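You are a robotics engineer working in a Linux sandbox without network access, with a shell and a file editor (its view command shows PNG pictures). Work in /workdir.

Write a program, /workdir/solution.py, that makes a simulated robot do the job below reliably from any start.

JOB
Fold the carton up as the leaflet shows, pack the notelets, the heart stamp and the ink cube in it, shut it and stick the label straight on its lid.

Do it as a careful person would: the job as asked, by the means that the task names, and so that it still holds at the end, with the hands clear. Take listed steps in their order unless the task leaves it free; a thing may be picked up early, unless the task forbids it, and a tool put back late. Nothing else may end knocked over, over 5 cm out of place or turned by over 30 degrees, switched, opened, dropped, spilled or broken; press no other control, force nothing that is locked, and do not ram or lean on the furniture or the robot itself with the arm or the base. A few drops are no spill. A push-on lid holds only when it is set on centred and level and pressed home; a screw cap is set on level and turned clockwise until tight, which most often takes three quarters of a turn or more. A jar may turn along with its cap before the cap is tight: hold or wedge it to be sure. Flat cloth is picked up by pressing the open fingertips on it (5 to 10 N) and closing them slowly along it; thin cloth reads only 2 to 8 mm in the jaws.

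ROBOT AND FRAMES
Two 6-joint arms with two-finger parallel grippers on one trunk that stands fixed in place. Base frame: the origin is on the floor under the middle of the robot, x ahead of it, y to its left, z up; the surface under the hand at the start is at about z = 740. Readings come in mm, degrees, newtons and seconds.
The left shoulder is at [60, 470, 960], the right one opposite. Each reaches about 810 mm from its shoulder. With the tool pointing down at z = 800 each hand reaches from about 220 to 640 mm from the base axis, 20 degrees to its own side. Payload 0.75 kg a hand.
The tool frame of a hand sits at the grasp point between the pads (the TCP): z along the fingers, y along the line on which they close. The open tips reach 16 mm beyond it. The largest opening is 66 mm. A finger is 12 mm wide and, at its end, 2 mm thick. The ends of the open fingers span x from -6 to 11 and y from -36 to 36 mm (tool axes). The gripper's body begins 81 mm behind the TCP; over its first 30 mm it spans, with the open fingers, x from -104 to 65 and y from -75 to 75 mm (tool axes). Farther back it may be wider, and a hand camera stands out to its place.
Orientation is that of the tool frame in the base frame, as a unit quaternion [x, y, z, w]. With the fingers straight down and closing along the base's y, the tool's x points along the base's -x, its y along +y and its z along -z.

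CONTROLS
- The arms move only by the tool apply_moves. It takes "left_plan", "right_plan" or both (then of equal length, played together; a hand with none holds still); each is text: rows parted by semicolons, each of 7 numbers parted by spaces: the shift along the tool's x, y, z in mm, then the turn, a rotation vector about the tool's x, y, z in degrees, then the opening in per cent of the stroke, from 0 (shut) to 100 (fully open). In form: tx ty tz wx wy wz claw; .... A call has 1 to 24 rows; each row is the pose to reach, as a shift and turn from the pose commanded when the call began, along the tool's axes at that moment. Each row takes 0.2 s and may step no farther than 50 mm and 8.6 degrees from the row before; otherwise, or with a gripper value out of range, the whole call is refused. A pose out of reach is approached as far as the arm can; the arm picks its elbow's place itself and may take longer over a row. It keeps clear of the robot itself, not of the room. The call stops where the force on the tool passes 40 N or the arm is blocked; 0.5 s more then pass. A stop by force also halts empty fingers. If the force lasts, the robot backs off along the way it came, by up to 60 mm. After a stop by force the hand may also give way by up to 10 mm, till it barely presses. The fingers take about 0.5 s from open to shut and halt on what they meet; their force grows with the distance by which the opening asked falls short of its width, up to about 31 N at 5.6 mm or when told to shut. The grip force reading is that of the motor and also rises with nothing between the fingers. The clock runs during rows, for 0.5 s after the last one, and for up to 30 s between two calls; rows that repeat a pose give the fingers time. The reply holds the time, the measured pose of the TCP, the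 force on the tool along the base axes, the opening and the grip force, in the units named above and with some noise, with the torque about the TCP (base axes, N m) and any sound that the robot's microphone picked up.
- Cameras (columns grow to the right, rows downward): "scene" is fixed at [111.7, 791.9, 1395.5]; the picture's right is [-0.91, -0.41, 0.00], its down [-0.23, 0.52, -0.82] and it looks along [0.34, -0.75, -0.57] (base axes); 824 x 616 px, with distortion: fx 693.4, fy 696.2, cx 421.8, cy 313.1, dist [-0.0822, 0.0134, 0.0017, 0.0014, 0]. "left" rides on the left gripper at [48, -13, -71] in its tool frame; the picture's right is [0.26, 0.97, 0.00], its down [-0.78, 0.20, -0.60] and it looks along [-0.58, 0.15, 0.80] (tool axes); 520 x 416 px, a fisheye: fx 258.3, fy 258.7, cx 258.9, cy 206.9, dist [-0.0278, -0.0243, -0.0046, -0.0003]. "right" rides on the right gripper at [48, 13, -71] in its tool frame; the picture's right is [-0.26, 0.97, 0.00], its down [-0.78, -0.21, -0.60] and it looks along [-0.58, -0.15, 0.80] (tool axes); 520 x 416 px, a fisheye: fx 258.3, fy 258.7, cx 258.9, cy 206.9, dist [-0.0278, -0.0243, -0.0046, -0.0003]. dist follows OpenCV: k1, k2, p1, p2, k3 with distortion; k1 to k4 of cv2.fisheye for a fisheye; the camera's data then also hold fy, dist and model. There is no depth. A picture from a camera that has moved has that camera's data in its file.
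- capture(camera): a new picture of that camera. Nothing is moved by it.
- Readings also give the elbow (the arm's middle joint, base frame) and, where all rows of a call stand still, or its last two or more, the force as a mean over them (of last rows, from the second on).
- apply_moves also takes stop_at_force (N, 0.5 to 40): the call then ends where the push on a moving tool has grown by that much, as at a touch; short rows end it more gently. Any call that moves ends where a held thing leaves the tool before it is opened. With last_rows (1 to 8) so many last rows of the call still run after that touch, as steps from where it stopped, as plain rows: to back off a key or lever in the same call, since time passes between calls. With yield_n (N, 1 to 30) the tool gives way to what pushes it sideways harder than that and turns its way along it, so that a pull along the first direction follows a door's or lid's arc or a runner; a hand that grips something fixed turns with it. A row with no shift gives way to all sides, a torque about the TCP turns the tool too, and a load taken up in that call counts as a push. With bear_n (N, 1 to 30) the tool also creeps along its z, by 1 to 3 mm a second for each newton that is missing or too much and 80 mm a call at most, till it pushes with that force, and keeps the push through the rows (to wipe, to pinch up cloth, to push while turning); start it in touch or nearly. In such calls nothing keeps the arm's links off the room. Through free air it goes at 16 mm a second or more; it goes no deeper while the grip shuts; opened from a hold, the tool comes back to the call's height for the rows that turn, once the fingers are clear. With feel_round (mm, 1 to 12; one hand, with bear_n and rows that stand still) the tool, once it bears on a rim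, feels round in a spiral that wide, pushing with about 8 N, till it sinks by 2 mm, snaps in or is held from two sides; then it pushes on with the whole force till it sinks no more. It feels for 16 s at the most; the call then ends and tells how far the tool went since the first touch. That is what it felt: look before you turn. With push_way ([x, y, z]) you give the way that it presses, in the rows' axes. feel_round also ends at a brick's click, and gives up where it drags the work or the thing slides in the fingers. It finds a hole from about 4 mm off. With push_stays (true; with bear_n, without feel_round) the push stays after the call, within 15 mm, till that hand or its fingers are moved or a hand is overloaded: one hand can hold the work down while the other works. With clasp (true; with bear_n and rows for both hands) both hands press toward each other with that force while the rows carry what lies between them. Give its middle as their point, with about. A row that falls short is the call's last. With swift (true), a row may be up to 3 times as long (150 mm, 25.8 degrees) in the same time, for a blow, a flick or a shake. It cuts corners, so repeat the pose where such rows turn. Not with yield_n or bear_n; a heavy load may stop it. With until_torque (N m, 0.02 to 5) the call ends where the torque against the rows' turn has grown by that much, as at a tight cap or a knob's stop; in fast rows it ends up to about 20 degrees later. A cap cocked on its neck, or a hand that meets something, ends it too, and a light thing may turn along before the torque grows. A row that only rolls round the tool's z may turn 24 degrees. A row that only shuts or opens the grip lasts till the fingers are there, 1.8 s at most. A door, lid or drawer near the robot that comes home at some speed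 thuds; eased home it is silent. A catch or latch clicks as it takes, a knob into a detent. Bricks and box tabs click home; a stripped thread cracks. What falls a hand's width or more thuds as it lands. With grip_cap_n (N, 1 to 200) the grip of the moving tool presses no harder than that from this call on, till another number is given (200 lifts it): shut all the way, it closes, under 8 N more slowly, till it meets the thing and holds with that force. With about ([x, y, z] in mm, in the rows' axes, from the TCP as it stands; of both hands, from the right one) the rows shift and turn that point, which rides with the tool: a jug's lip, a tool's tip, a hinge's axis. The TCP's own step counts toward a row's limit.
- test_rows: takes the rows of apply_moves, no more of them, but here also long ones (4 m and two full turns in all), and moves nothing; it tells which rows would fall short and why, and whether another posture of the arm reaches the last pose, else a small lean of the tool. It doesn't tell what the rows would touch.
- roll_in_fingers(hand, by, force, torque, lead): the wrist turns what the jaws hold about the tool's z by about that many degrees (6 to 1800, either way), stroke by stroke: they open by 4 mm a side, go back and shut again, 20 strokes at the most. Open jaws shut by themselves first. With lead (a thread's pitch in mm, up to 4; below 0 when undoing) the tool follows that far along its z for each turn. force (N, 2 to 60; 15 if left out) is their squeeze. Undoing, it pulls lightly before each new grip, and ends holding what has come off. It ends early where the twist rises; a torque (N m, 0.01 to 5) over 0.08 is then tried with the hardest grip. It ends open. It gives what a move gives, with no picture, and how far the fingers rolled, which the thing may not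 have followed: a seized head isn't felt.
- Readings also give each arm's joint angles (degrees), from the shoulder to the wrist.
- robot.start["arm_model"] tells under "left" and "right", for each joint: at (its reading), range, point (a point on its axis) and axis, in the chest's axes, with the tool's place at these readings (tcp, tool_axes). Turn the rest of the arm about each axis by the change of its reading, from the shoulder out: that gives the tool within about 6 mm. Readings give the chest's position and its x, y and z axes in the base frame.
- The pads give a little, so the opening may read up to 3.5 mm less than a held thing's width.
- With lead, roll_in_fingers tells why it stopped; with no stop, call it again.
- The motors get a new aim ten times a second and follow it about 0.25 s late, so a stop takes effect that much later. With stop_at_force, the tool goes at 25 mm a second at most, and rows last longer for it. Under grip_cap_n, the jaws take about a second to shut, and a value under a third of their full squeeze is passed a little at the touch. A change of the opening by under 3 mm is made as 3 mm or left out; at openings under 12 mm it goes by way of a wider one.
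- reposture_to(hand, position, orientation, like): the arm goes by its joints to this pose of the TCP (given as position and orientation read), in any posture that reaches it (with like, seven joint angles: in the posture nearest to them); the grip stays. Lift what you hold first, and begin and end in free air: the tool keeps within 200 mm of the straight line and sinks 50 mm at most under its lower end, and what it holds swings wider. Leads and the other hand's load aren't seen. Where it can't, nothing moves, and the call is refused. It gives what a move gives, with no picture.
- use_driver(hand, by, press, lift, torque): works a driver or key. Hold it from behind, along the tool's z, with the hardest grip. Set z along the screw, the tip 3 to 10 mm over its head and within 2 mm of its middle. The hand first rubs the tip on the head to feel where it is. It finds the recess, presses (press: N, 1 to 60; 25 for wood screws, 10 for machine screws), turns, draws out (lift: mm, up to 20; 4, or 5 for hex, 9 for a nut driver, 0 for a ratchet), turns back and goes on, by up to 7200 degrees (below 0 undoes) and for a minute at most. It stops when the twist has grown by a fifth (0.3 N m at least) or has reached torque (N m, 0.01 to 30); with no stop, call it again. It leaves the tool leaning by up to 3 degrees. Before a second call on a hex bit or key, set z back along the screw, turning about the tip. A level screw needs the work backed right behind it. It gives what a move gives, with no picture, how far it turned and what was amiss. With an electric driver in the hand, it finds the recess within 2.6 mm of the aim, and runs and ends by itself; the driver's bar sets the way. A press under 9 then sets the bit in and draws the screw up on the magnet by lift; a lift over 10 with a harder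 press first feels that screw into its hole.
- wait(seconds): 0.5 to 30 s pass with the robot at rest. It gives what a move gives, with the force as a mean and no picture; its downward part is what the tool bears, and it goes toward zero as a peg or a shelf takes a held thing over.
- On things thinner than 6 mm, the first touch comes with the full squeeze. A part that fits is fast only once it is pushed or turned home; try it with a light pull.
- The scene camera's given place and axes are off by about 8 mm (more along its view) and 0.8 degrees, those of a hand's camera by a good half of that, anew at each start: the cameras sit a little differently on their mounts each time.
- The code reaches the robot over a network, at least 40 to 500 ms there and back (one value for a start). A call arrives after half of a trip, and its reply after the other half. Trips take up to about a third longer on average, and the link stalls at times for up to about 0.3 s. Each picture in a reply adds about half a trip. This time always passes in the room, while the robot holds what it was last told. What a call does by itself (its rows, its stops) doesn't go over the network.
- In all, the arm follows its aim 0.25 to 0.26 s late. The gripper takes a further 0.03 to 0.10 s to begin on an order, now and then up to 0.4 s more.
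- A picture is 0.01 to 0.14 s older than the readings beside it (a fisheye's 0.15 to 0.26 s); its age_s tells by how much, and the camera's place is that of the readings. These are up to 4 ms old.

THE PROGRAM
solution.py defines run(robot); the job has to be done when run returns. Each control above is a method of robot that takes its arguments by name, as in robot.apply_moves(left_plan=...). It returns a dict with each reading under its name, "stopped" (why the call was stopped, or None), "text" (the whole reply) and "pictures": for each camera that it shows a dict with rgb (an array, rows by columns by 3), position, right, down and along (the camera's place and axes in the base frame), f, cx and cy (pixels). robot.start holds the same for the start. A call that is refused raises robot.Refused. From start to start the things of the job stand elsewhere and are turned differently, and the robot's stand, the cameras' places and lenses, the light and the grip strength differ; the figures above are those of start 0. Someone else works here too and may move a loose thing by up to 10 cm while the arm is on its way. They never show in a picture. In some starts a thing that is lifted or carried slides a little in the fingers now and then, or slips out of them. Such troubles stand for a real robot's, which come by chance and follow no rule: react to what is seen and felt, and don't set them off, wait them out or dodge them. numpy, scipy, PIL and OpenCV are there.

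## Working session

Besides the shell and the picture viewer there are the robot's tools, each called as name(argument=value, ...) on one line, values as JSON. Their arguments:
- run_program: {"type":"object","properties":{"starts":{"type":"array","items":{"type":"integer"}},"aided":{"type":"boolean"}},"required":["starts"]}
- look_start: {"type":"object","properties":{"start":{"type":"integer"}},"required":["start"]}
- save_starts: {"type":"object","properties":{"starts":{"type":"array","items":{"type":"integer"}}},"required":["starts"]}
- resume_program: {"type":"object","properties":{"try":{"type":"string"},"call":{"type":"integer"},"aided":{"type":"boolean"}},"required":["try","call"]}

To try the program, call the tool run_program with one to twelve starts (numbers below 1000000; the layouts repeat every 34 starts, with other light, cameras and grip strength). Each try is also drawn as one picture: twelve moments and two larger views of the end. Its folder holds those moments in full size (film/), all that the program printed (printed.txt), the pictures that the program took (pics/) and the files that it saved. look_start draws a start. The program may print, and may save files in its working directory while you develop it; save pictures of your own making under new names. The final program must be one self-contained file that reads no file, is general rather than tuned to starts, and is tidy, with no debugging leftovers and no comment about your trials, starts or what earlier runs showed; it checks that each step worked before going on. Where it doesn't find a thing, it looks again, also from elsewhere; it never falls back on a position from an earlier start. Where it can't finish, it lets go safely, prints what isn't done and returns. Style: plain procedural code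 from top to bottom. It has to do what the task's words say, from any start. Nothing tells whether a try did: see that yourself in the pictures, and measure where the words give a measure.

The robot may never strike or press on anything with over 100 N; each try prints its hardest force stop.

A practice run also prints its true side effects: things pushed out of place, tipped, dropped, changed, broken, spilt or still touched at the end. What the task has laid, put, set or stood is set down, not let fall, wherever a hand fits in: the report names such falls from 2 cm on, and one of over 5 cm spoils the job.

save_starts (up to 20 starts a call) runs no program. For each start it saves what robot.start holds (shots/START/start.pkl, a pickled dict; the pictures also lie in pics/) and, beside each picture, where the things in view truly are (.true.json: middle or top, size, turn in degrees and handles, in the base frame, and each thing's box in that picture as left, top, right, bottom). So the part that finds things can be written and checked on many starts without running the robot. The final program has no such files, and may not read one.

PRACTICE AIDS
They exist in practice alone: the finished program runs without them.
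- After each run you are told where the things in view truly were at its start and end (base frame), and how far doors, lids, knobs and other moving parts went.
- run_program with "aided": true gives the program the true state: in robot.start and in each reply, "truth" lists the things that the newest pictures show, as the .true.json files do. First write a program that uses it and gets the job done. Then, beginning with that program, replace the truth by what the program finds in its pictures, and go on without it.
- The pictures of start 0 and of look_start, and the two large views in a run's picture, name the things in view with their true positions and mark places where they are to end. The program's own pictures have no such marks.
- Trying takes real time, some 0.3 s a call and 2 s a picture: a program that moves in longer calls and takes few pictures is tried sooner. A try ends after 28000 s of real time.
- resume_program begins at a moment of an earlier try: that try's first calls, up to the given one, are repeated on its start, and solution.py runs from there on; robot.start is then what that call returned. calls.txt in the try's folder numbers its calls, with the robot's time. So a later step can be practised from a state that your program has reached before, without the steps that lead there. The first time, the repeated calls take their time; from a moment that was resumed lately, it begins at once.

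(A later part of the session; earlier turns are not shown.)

run_program(starts=[45,53,65,56], aided=true)

```text
start 45: the program ran to its end; ended at 493 s after 289 calls; force stops 0; side effects: none; picture: runs/064_start45/film.png
truly, at the start (base frame, mm): carton middle [362.0, 33.0, 741.0], turned -90.0 degrees; notelets middle [407.0, -319.0, 755.0], turned -87.0 degrees; carton inside top [366.0, 33.0, 742.0], turned -90.0 degrees; heart stamp middle [497.0, -330.0, 757.0], turned -98.0 degrees; ink cube middle [577.0, -316.0, 755.0], turned -85.0 degrees; label middle [378.0, 384.0, 815.0], turned -123.0 degrees; carton left outer wall middle [362.0, 134.0, 741.0], turned to -0.0 degrees (shut 90.0, open 0.0); carton left front ear middle [292.0, 126.0, 741.0], turned to -0.0 degrees (shut 90.0, open 0.0); carton left wall top middle [362.0, 162.0, 741.0], turned to -0.0 degrees (shut 90.0, open 0.0); carton left inner wall middle [362.0, 188.0, 741.0], turned to -0.0 degrees (shut 90.0, open 0.0); carton front wall middle [291.0, 33.0, 741.0], turned to 0.0 degrees (shut 90.0, open 0.0); carton left back ear middle [431.0, 126.0, 741.0], turned to 0.0 degrees (shut 90.0, open 0.0); carton back wall middle [433.0, 33.0, 741.0], turned to -0.0 degrees (shut 90.0, open 0.0); carton left lid wing middle [504.0, 119.0, 741.0], turned to 0.0 degrees (shut 90.0, open 0.0); gift box parts board middle [492.0, -320.0, 743.0], turned -91.0 degrees; carton right front ear middle [292.0, -60.0, 741.0], turned to -0.0 degrees (shut 90.0, open 0.0)
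truly, at the end (base frame, mm): carton middle [406.0, 92.0, 741.0], turned -92.0 degrees; notelets middle [407.0, -319.0, 755.0], turned -87.0 degrees; carton inside top [410.0, 92.0, 742.0], turned -92.0 degrees; heart stamp middle [497.0, -330.0, 757.0], turned -98.0 degrees; ink cube middle [577.0, -316.0, 755.0], turned -85.0 degrees; label middle [378.0, 384.0, 815.0], turned -123.0 degrees; label feeder middle [418.0, 358.0, 777.0], turned -123.0 degrees; carton right inner wall middle [400.0, -63.0, 741.0], turned to 0.5 degrees (shut 90.0, open 0.0); carton left front ear middle [356.0, 187.0, 763.0], turned to 4.8 degrees (shut 90.0, open 0.0); carton right wall top middle [401.0, -36.0, 741.0], turned to -0.5 degrees (shut 90.0, open 0.0); carton right front ear middle [349.0, 1.0, 763.0], turned to 0.5 degrees (shut 90.0, open 0.0); carton left inner wall middle [411.0, 247.0, 741.0], turned to -0.0 degrees (shut 90.0, open 0.0); carton right lid wing middle [511.0, 3.0, 814.0], turned to 0.3 degrees (shut 90.0, open 0.0); carton left wall top middle [410.0, 220.0, 741.0], turned to -0.1 degrees (shut 90.0, open 0.0); carton right outer wall middle [402.0, -9.0, 741.0], turned to 0.0 degrees (shut 90.0, open 0.0); carton right back ear middle [463.0, -3.0, 759.0], turned to -0.4 degrees (shut 90.0, open 0.0)
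truly, parts that move: carton left outer wall turns from 90 (shut) to 0 (open) degrees: -0 at the start, -0 to 0.2 on the way, 0.1 at the end; carton left front ear turns from 90 (shut) to 0 (open) degrees: -0 at the start, -4.5 to 51.8 on the way, 4.8 at the end; carton left wall top turns from 90 (shut) to 0 (open) degrees: -0 at the start, -0.1 to -0 on the way, -0.1 at the end; carton left inner wall turns from 90 (shut) to 0 (open) degrees: -0 at the start, -0.1 to -0 on the way, -0 at the end; carton front wall turns from 90 (shut) to 0 (open) degrees: 0 at the start, -0.9 to 85.8 on the way, 70.3 at the end; carton left back ear turns from 90 (shut) to 0 (open) degrees: 0 at the start, 0 to 52.3 on the way, 10.4 at the end; carton back wall turns from 90 (shut) to 0 (open) degrees: -0 at the start, -0 to 55.5 on the way, 49.3 at the end; carton left lid wing turns from 90 (shut) to 0 (open) degrees: 0 at the start, -17.7 to 0.5 on the way, -4.5 at the end
cost 5
 [65] r q0.87 [346  61 -92] e[-1.9 -3.1 -0.7] 
 [74] l q0.79 [344  69 -92] e[-1.7 -2.2 -0.5] 
   drag [344.  69. -92.] -> [ 344.   72. -100.] cost 5
 [77] r q0.86 [344  68 -92] e[-1.5 -3.3 -0.5] 
 [86] l q0.82 [343  70 -93] e[-2.  -2.3 -0.4] 
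 [90] l q0.80 [343  70 -93] e[-2.3 -2.  -0.4] 
 [95] l q0.82 [341  69 -92] e[-2.5 -2.5 -0.3] ba 0/0 lbe -2/nan
 [105] l q0.99 [343  67 -93] e[-1.8 -3.6 -0.6] ba 0/0 lbe 12/20
 [118] l q0.73 [343  68 -93] e[-2.2 -2.7 -0.5] ba 56/56 lbe 9/nan
#2 raise_wall front call 118 t 226
   drag [343.  68. -93.] -> [ 440.   24. -100.] cost 5
 [124] r q0.78 [343  68 -93] e[-1.9 -3.6 -0.7] 
 [133] l q0.76 [431  22 -98] e[-2.5 -3.9 -0.7] 
   drag [431.  22. -98.] -> [ 440.   24. -100.] cost 4
 [137] r q0.78 [432  21 -97] e[-2.5 -4.3 -0.6] 
 [146] l q0.72 [438  23 -99] e[-2.1 -3.3 -0.6] 
 [149] l q0.72 [438  23 -99] e[-2.2 -3.3 -0.8] 
 [154] l q0.68 [438  23 -99] e[-2.6 -3.5 -0.6] fr 1/0 lfe -1/nan
 [164] l q0.72 [437  21 -99] e[-3.1 -4.  -0.6] fr 2/-0 lfe 22/19
 [178] l q0.80 [ 439   21 -100] e[-2.  -3.9 -0.5] fr 72/71 lfe 5/nan
#3 set_back_wall call 178 t 336
   drag [ 439.   21. -100.] -> [404.  56. -80.] cost 4
 [184] r q0.80 [ 439   21 -100] e[-2.  -4.3 -0.9] 
 [193] l q0.77 [400  59 -97] e[-2.6 -3.  -0.6] 
   drag [400.  59. -97.] -> [404.  72. -80.] cost 4
 [197] r q0.84 [401  58 -97] e[-1.8 -4.4 -0.8] 
 [206] l q0.80 [401  76 -95] e[-2.  -3.5 -0.8] 
   drag [401.  76. -95.] -> [404.  88. -80.] cost 3
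 [209] r q0.82 [402  75 -96] e[-1.4 -4.3 -1. ] 
 [218] l q0.76 [400  94 -94] e[-1.5 -4.1 -0.3] 
   drag [400.  94. -94.] -> [404.  88. -80.] cost 3
 [222] r q0.86 [401  93 -94] e[-0.8 -4.1 -0.9] 
 [231] l q0.77 [401  92 -94] e[-2.1 -3.  -0.8] 
Trouble: the carton cannot be brought to a place with room for this
 [240] l q0.80 [401  92 -94] e[-1.8 -2.5 -0.8] 
   drag [401.  92. -94.] -> [404.  88. -80.] cost 3
 [244] r q0.85 [401  91 -94] e[-1.3 -4.4 -0.8] 
 [253] l q0.73 [401  91 -94] e[-1.6 -3.5 -0.6] 
   drag [401.  91. -94.] -> [404.  88. -80.] cost 3
 [256] r q0.86 [402  91 -94] e[-1.3 -4.1 -0.6] 
 [265] l q0.76 [403  89 -93] e[-2.1 -3.9 -1. ] 
   drag [403.  89. -93.] -> [404.  88. -80.] cost 3
 [268] r q0.85 [403  89 -93] e[-1.6 -4.3 -0.7] 
 [277] l q0.76 [403  89 -93] e[-1.7 -3.2 -0.8] 
   drag [403.  89. -93.] -> [404.  88. -80.] cost 3
 [280] r q0.87 [404  88 -93] e[-1.5 -4.1 -0.9] 
 [289] l q0.82 [404  89 -93] e[-2.1 -3.1 -0.6] 
Trouble: the carton cannot be brought to a place with room for this
end call 289 t 492

start 53: the program ran to its end; ended at 592 s after 336 calls; force stops 0; side effects: stationery box right inner is still touched; picture: runs/064_start53/film.png
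truly, at the start (base frame, mm): carton middle [275.0, 44.0, 741.0], turned -113.0 degrees; notelets middle [408.0, -317.0, 755.0], turned 140.0 degrees; carton inside top [279.0, 43.0, 742.0], turned -113.0 degrees; heart stamp middle [338.0, -374.0, 757.0], turned 129.0 degrees; ink cube middle [292.0, -442.0, 755.0], turned 142.0 degrees; label middle [349.0, 287.0, 815.0], turned -120.0 degrees; gift box parts board middle [348.0, -378.0, 743.0], turned 136.0 degrees; carton back wall middle [341.0, 17.0, 741.0], turned to -0.0 degrees (shut 90.0, open 0.0); carton right back ear middle [303.0, -68.0, 741.0], turned to 0.0 degrees (shut 90.0, open 0.0); carton right outer wall middle [236.0, -49.0, 741.0], turned to -0.0 degrees (shut 90.0, open 0.0); carton right wall top middle [226.0, -74.0, 741.0], turned to -0.0 degrees (shut 90.0, open 0.0); carton front wall middle [210.0, 72.0, 741.0], turned to 0.0 degrees (shut 90.0, open 0.0); carton lid middle [405.0, -10.0, 741.0], turned to -0.0 degrees (shut 90.0, open 0.0); carton right front ear middle [175.0, -15.0, 741.0], turned to -0.0 degrees (shut 90.0, open 0.0); carton right lid wing middle [373.0, -89.0, 741.0], turned to 0.0 degrees (shut 90.0, open 0.0); carton right inner wall middle [215.0, -99.0, 741.0], turned to -0.0 degrees (shut 90.0, open 0.0)
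truly, at the end (base frame, mm): carton middle [336.0, -27.0, 741.0], turned -87.0 degrees; notelets middle [408.0, -317.0, 755.0], turned 140.0 degrees; carton inside top [340.0, -27.0, 742.0], turned -87.0 degrees; heart stamp middle [338.0, -374.0, 757.0], turned 129.0 degrees; ink cube middle [292.0, -442.0, 755.0], turned 142.0 degrees; label middle [349.0, 287.0, 815.0], turned -120.0 degrees; carton right inner wall middle [343.0, -182.0, 741.0], turned to 0.7 degrees (shut 90.0, open 0.0); carton right wall top middle [342.0, -155.0, 741.0], turned to -0.6 degrees (shut 90.0, open 0.0); carton right outer wall middle [341.0, -128.0, 741.0], turned to -0.0 degrees (shut 90.0, open 0.0); carton right front ear middle [285.0, -122.0, 763.0], turned to -15.8 degrees (shut 90.0, open 0.0); carton right back ear middle [398.0, -114.0, 764.0], turned to -34.9 degrees (shut 90.0, open 0.0); carton right lid wing middle [417.0, -109.0, 827.0], turned to -4.3 degrees (shut 90.0, open 0.0); carton back wall middle [383.0, -25.0, 766.0], turned to 87.2 degrees (shut 90.0, open 0.0); carton left lid wing middle [408.0, 62.0, 828.0], turned to -0.3 degrees (shut 90.0, open 0.0); carton front wall middle [285.0, -29.0, 765.0], turned to 79.1 degrees (shut 90.0, open 0.0); carton left inner wall middle [329.0, 128.0, 742.0], turned to 0.5 degrees (shut 90.0, open 0.0)
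truly, parts that move: carton back wall turns from 90 (shut) to 0 (open) degrees: -0 at the start, -0 to 99.2 on the way, 87.2 at the end; carton right back ear turns from 90 (shut) to 0 (open) degrees: 0 at the start, -71.6 to 51.7 on the way, -34.9 at the end; carton right outer wall turns from 90 (shut) to 0 (open) degrees: -0 at the start, -12.3 to 0.3 on the way, -0 at the end; carton right wall top turns from 90 (shut) to 0 (open) degrees: -0 at the start, -0.9 to 3.7 on the way, -0.6 at the end; carton front wall turns from 90 (shut) to 0 (open) degrees: 0 at the start, -1.3 to 157.4 on the way, 79.1 at the end; carton lid turns from 90 (shut) to 0 (open) degrees: -0 at the start, -72.6 to 1.9 on the way, -34.7 at the end; carton right front ear turns from 90 (shut) to 0 (open) degrees: -0 at the start, -42.2 to 50.3 on the way, -15.8 at the end; carton right lid wing turns from 90 (shut) to 0 (open) degrees: 0 at the start, -16.1 to 0.4 on the way, -4.3 at the end
9 -87] e[-2.3  1.7  0.3] ba 54/55 rbe 9/nan
#2 raise_wall front call 105 t 216
   drag [297. -69. -87.] -> [344. -40. -80.] cost 6
 [111] r q0.81 [297 -69 -87] e[-2.9  1.4 -0. ] 
 [120] l q0.78 [340 -41 -84] e[-2.5  2.2  0.5] 
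 [124] r q0.83 [340 -42 -83] e[-2.3  1.4  0.7] 
 [129] r q0.83 [339 -41 -83] e[-2.5  1.9  0.2] fr 1/0 rfe -1/nan
 [139] r q0.93 [339 -42 -83] e[-2.7  0.9  0.2] fr 2/-0 rfe 22/20
 [153] r q0.93 [343 -40 -82] e[-1.8  2.3 -0.3] fr 72/71 rfe 5/nan
#3 set_back_wall call 153 t 313
   drag [343. -40. -82.] -> [344. -40. -90.] cost 4
 [159] r q0.90 [343 -42 -82] e[-2.2  1.6  0. ] 
 [168] l q0.86 [343 -40 -82] e[-1.6  2.9 -0.3] 
   drag [343. -40. -82.] -> [344. -40. -90.] cost 4
 [171] r q0.90 [343 -41 -82] e[-1.9  2.   0. ] 
 [180] l q0.86 [344 -39 -82] e[-2.1  2.6  0.6] 
 [184] l q0.87 [344 -39 -82] e[-2.1  2.9  0.5] 
 [189] l q0.85 [344 -39 -82] e[-1.8  3.3  0.7] ba 50/50 li -1/nan lbe 2/nan rbe 14/10
 [205] l q0.95 [344 -40 -82] e[-1.7  2.6  0.3] ba 91/90 li -32/nan lbe -33/nan rbe -9/-35
#4 set_front_wall call 205 t 387
   drag [344. -40. -82.] -> [380. -24. -70.] cost 3
 [211] r q0.92 [343 -40 -82] e[-1.9  1.9  0.3] 
 [220] l q0.92 [372 -29 -73] e[-2.1  3.3 -0.1] 
 [223] l q0.93 [372 -29 -73] e[-2.1  3.2  0.1] rbe -14/-35
 [228] l q0.92 [372 -29 -73] e[-1.8  2.4  0. ] fr 71/71 lfe 1/nan rfe 7/5 rbe -15/-35
 [239] l q0.84 [372 -29 -73] e[-2.3  2.7  0.1] fr 91/90 lfe -17/nan rfe -17/-16 rbe -16/-35
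#5 fold_flap left front ear call 239 t 435
   drag [372. -29. -73.] -> [392. -24. -90.] cost 4
 [245] l q0.90 [371 -29 -73] e[-2.6  2.8 -0. ] rbe -16/-35
 [254] r q0.89 [390 -26 -81] e[-2.4  1.8  0.7] 
   drag [390. -26. -81.] -> [392. -24. -90.] cost 3
 [258] l q0.91 [390 -25 -82] e[-2.5  2.9  0. ] rbe -20/-35
 [267] r q0.92 [390 -26 -81] e[-2.4  1.6  0.5] 
   drag [390. -26. -81.] -> [392. -24. -90.] cost 3
 [270] l q0.90 [390 -26 -82] e[-2.4  2.6  0.1] rbe -24/-35
 [279] r q0.90 [391 -26 -82] e[-3.3  2.1  0.7] 
 [282] l q0.83 [391 -25 -83] e[-3.1  2.7  0.4] 
 [287] l q0.81 [391 -25 -83] e[-2.6  2.5  0. ] lfe -17/nan
 [300] l q0.85 [393 -26 -84] e[-2.8  2.7 -0.2] lfe 83/nan
#6 fold_flap left back ear call 300 t 531
   drag [393. -26. -84.] -> [332. -24. -90.] cost 5
 [306] l q0.88 [393 -26 -84] e[-2.7  2.9  0. ] 
 [315] r q0.95 [336 -25 -88] e[-2.3  1.5  0.4] 
 [319] l q0.92 [335 -24 -88] e[-2.7  2.5  0. ] 
 [324] l q0.91 [335 -24 -88] e[-1.9  2.8  0. ] lbe -34/nan
 [336] l q0.94 [334 -24 -87] e[-2.3  3.2  0.1] lbe 86/nan
end call 336 t 592

start 65: the program ran to its end; ended at 348 s after 166 calls; force stops 0; side effects: stationery box right inner is still touched; picture: runs/064_start65/film.png
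truly, at the start (base frame, mm): carton middle [363.0, 65.0, 741.0], turned -106.0 degrees; notelets middle [319.0, -191.0, 756.0], turned -67.0 degrees; carton inside top [367.0, 64.0, 742.0], turned -106.0 degrees; heart stamp middle [408.0, -171.0, 758.0], turned -78.0 degrees; ink cube middle [479.0, -131.0, 757.0], turned -65.0 degrees; label middle [402.0, 399.0, 815.0], turned -60.0 degrees; gift box parts board middle [400.0, -164.0, 744.0], turned -71.0 degrees; carton left outer wall middle [390.0, 163.0, 741.0], turned to -0.0 degrees (shut 90.0, open 0.0); carton left wall top middle [397.0, 189.0, 741.0], turned to -0.0 degrees (shut 90.0, open 0.0); carton left inner wall middle [405.0, 215.0, 741.0], turned to -0.0 degrees (shut 90.0, open 0.0); carton left front ear middle [321.0, 173.0, 741.0], turned to -0.0 degrees (shut 90.0, open 0.0); carton right inner wall middle [322.0, -84.0, 741.0], turned to -0.0 degrees (shut 90.0, open 0.0); carton left back ear middle [455.0, 136.0, 741.0], turned to 0.0 degrees (shut 90.0, open 0.0); carton right wall top middle [329.0, -58.0, 741.0], turned to -0.0 degrees (shut 90.0, open 0.0); carton front wall middle [295.0, 84.0, 741.0], turned to -0.0 degrees (shut 90.0, open 0.0); carton right back ear middle [405.0, -43.0, 741.0], turned to 0.0 degrees (shut 90.0, open 0.0)
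truly, at the end (base frame, mm): carton middle [344.0, 124.0, 741.0], turned -109.0 degrees; notelets middle [303.0, -187.0, 755.0], turned -55.0 degrees; carton inside top [347.0, 123.0, 742.0], turned -109.0 degrees; heart stamp middle [385.0, -149.0, 757.0], turned -66.0 degrees; ink cube middle [449.0, -99.0, 755.0], turned -54.0 degrees; label middle [402.0, 399.0, 815.0], turned -60.0 degrees; carton right inner wall middle [292.0, -22.0, 741.0], turned to 1.1 degrees (shut 90.0, open 0.0); carton right wall top middle [301.0, 3.0, 741.0], turned to -1.0 degrees (shut 90.0, open 0.0); carton right outer wall middle [310.0, 29.0, 741.0], turned to -0.0 degrees (shut 90.0, open 0.0); carton left lid wing middle [490.0, 164.0, 782.0], turned to -7.4 degrees (shut 90.0, open 0.0); carton left back ear middle [430.0, 192.0, 760.0], turned to 7.5 degrees (shut 90.0, open 0.0); carton right back ear middle [371.0, 16.0, 758.0], turned to -0.5 degrees (shut 90.0, open 0.0); carton right front ear middle [248.0, 59.0, 742.0], turned to 1.4 degrees (shut 90.0, open 0.0); carton left wall top middle [386.0, 245.0, 742.0], turned to 0.8 degrees (shut 90.0, open 0.0); carton left inner wall middle [395.0, 270.0, 742.0], turned to 0.2 degrees (shut 90.0, open 0.0); carton left outer wall middle [377.0, 220.0, 741.0], turned to 0.7 degrees (shut 90.0, open 0.0)
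truly, parts that move: carton left outer wall turns from 90 (shut) to 0 (open) degrees: -0 at the start, -0 to 2.6 on the way, 0.7 at the end; carton left wall top turns from 90 (shut) to 0 (open) degrees: -0 at the start, -0 to 0.9 on the way, 0.8 at the end; carton left inner wall turns from 90 (shut) to 0 (open) degrees: -0 at the start, -0 to 0.2 on the way, 0.2 at the end; carton left front ear turns from 90 (shut) to 0 (open) degrees: -0 at the start, -0 to -0 on the way, 0 at the end; carton right inner wall turns from 90 (shut) to 0 (open) degrees: -0 at the start, -0 to 5.6 on the way, 1.1 at the end; carton left back ear turns from 90 (shut) to 0 (open) degrees: 0 at the start, -2.8 to 53.4 on the way, 7.5 at the end; carton right wall top turns from 90 (shut) to 0 (open) degrees: -0 at the start, -1 to 3.8 on the way, -1 at the end; carton front wall turns from 90 (shut) to 0 (open) degrees: -0 at the start, -0 to 0.1 on the way, 0.1 at the end
#0 survey call 0 t 0
   cal [8] misfit 0.3 [ 363.    64.1 -105.8] e [-0.  -1.1 -0.3]
   cal [13] misfit 0.5 [ 363.6   64.6 -105.7] e [ 0.6 -0.6 -0.2]
#1 raise_wall back call 45 t 80
   drag [ 364.   65. -106.] -> [ 356.  120. -100.] cost 4
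 [49] r q0.72 [ 364   64 -106] e[ 0.8 -1.1 -0.3] 
 [58] l q0.79 [ 352  119 -113] e[ 0.7  0.6 -0.3] 
 [62] l q0.78 [ 352  118 -113] e[1.1 0.3 0.2] 
 [67] l q0.79 [ 350  117 -112] e[ 1.6 -0.   0. ] ba 0/0 lbe -2/nan
 [77] l q0.99 [ 351  116 -112] e[ 1.9 -1.2 -0.1] ba 0/nan lbe 11/19
 [90] l q0.58 [ 352  117 -113] e[ 1.6 -0.6 -0.4] ba 25/53 lbe 19/nan
 [103] l q0.60 [ 351  119 -113] e[ 1.  -0.1 -0.4] ba 33/49 lbe 12/nan
Trouble: the back wall does not stay up
 [122] l q0.59 [ 350  122 -112] e[ 0.9 -0.  -0.1] ba 34/nan lbe 13/9
 [125] l q0.60 [ 350  122 -112] e[ 1.4 -0.2 -0.6] ba 34/49 lbe 12/nan
 [130] l q0.59 [ 349  119 -112] e[ 1.  -0.3 -0.4] ba 33/48 lbe 13/nan
 [143] l q0.57 [ 347  120 -111] e[ 1.2 -0.4 -0.1] ba 34/48 lbe 12/nan
 [156] l q0.61 [ 346  122 -110] e[ 1.   0.1 -0.3] ba 34/49 lbe 12/nan
Trouble: the back wall does not stay up
end call 166 t 348

start 56: the program ran to its end; ended at 305 s after 156 calls; force stops 0; side effects: none; picture: runs/064_start56/film.png
truly, at the start (base frame, mm): carton middle [246.0, -97.0, 741.0], turned -100.0 degrees; notelets middle [285.0, -418.0, 755.0], turned -120.0 degrees; carton inside top [250.0, -98.0, 742.0], turned -100.0 degrees; heart stamp middle [353.0, -477.0, 757.0], turned -131.0 degrees; ink cube middle [428.0, -509.0, 755.0], turned -118.0 degrees; label middle [311.0, 179.0, 815.0], turned -79.0 degrees; gift box parts board middle [355.0, -465.0, 743.0], turned -124.0 degrees; carton left outer wall middle [263.0, 2.0, 741.0], turned to -0.0 degrees (shut 90.0, open 0.0); carton left wall top middle [267.0, 29.0, 741.0], turned to -0.0 degrees (shut 90.0, open 0.0); carton left back ear middle [329.0, -17.0, 741.0], turned to 0.0 degrees (shut 90.0, open 0.0); carton left inner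 wall middle [272.0, 55.0, 741.0], turned to -0.0 degrees (shut 90.0, open 0.0); carton left front ear middle [193.0, 6.0, 741.0], turned to -0.0 degrees (shut 90.0, open 0.0); carton back wall middle [316.0, -109.0, 741.0], turned to -0.0 degrees (shut 90.0, open 0.0); carton left lid wing middle [400.0, -37.0, 741.0], turned to 0.0 degrees (shut 90.0, open 0.0); carton front wall middle [176.0, -86.0, 741.0], turned to 0.0 degrees (shut 90.0, open 0.0); carton lid middle [385.0, -121.0, 741.0], turned to -0.0 degrees (shut 90.0, open 0.0)
truly, at the end (base frame, mm): carton middle [340.0, -180.0, 741.0], turned -82.0 degrees; notelets middle [278.0, -439.0, 755.0], turned -116.0 degrees; carton inside top [344.0, -180.0, 742.0], turned -82.0 degrees; heart stamp middle [351.0, -492.0, 757.0], turned -126.0 degrees; ink cube middle [428.0, -518.0, 755.0], turned -113.0 degrees; label middle [311.0, 179.0, 815.0], turned -79.0 degrees; carton left inner wall middle [320.0, -27.0, 741.0], turned to -0.0 degrees (shut 90.0, open 0.0); carton right inner wall middle [361.0, -334.0, 741.0], turned to 0.4 degrees (shut 90.0, open 0.0); carton left wall top middle [323.0, -53.0, 741.0], turned to 0.0 degrees (shut 90.0, open 0.0); carton right wall top middle [357.0, -307.0, 741.0], turned to 0.4 degrees (shut 90.0, open 0.0); carton left outer wall middle [327.0, -80.0, 741.0], turned to 0.1 degrees (shut 90.0, open 0.0); carton right outer wall middle [354.0, -280.0, 741.0], turned to 0.0 degrees (shut 90.0, open 0.0); carton right back ear middle [421.0, -263.0, 741.0], turned to 0.8 degrees (shut 90.0, open 0.0); carton left back ear middle [397.0, -79.0, 741.0], turned to 0.8 degrees (shut 90.0, open 0.0); carton left front ear middle [259.0, -97.0, 741.0], turned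 to 0.8 degrees (shut 90.0, open 0.0); gift box parts board middle [351.0, -482.0, 743.0], turned -119.0 degrees
truly, parts that move: carton left outer wall turns from 90 (shut) to 0 (open) degrees: -0 at the start, -0 to 0.6 on the way, 0.1 at the end; carton left wall top turns from 90 (shut) to 0 (open) degrees: -0 at the start, -0.1 to -0 on the way, 0 at the end; carton left back ear turns from 90 (shut) to 0 (open) degrees: 0 at the start, 0 to 0.9 on the way, 0.8 at the end; carton left inner wall turns from 90 (shut) to 0 (open) degrees: -0 at the start, -0.1 to -0 on the way, -0 at the end; carton left front ear turns from 90 (shut) to 0 (open) degrees: -0 at the start, -0 to 0.8 on the way, 0.8 at the end; carton back wall turns from 90 (shut) to 0 (open) degrees: -0 at the start, -0 to 0.1 on the way, 0 at the end; carton left lid wing turns from 90 (shut) to 0 (open) degrees: 0 at the start, 0 to 0.6 on the way, 0.6 at the end; carton front wall turns from 90 (shut) to 0 (open) degrees: 0 at the start, 0 to 0.4 on the way, 0.4 at the end
#0 survey call 0 t 0
   cal [8] misfit 0.3 [241.9 -98.3 -99.8] e [-3.7 -0.9 -0.3]
   cal [14] misfit 0.4 [243.9 -99.1 -99.7] e [-1.7 -1.7 -0.2]
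#1 raise_wall back call 48 t 82
   drag [ 244.  -99. -100.] -> [ 332. -184.  -70.] cost 4
 [52] l q0.83 [ 243  -99 -100] e[-2.3 -1.7 -0.2] 
 [61] r q0.89 [ 334 -154  -99] e[-1.9 -0.2 -0.1] 
   drag [ 334. -154.  -99.] -> [ 332. -184.  -70.] cost 4
 [65] l q0.85 [ 333 -156  -99] e[-2.7 -1.5  0.1] 
 [74] r q0.93 [ 328 -173 -101] e[-1.1  0.1 -0.1] 
   drag [ 328. -173. -101.] -> [ 332. -184.  -70.] cost 4
 [77] l q0.80 [ 327 -175 -101] e[-2.6 -1.2 -0.2] 
 [86] r q0.86 [ 337 -179  -95] e[-2.1 -0.2 -0.1] 
   drag [ 337. -179.  -95.] -> [ 332. -184.  -70.] cost 4
 [89] l q0.86 [ 336 -179  -95] e[-3.2 -1.   0. ] 
 [98] r q0.87 [ 327 -185  -92] e[-1.3 -0.  -0.1] 
Trouble: the carton cannot be brought to a place with room for this
 [107] l q0.81 [ 325 -186  -92] e[-2.8 -1.5 -0.3] 
   drag [ 325. -186.  -92.] -> [ 332. -184.  -70.] cost 4
 [110] l q0.79 [ 325 -186  -92] e[-2.8 -1.1 -0.2] 
 [119] r q0.84 [ 344 -179  -90] e[-1.8 -0.3 -0.3] 
   drag [ 344. -179.  -90.] -> [ 332. -184.  -70.] cost 4
 [122] l q0.83 [ 343 -180  -90] e[-3.2 -1.4 -0.3] 
 [131] r q0.84 [ 324 -186  -86] e[-1.3  0.1 -0. ] 
   drag [ 324. -186.  -86.] -> [ 332. -184.  -70.] cost 4
 [134] l q0.79 [ 323 -187  -86] e[-3.1 -0.9 -0. ] 
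 [143] r q0.81 [ 340 -180  -83] e[-2.  -0.4 -0.2] 
   drag [ 340. -180.  -83.] -> [ 332. -184.  -70.] cost 4
 [147] l q0.80 [ 338 -181  -83] e[-3.5 -1.1 -0.3] 
 [156] r q0.79 [ 338 -180  -83] e[-2.2 -0.5 -0.1] 
Trouble: the carton cannot be brought to a place with room for this
end call 156 t 305
```

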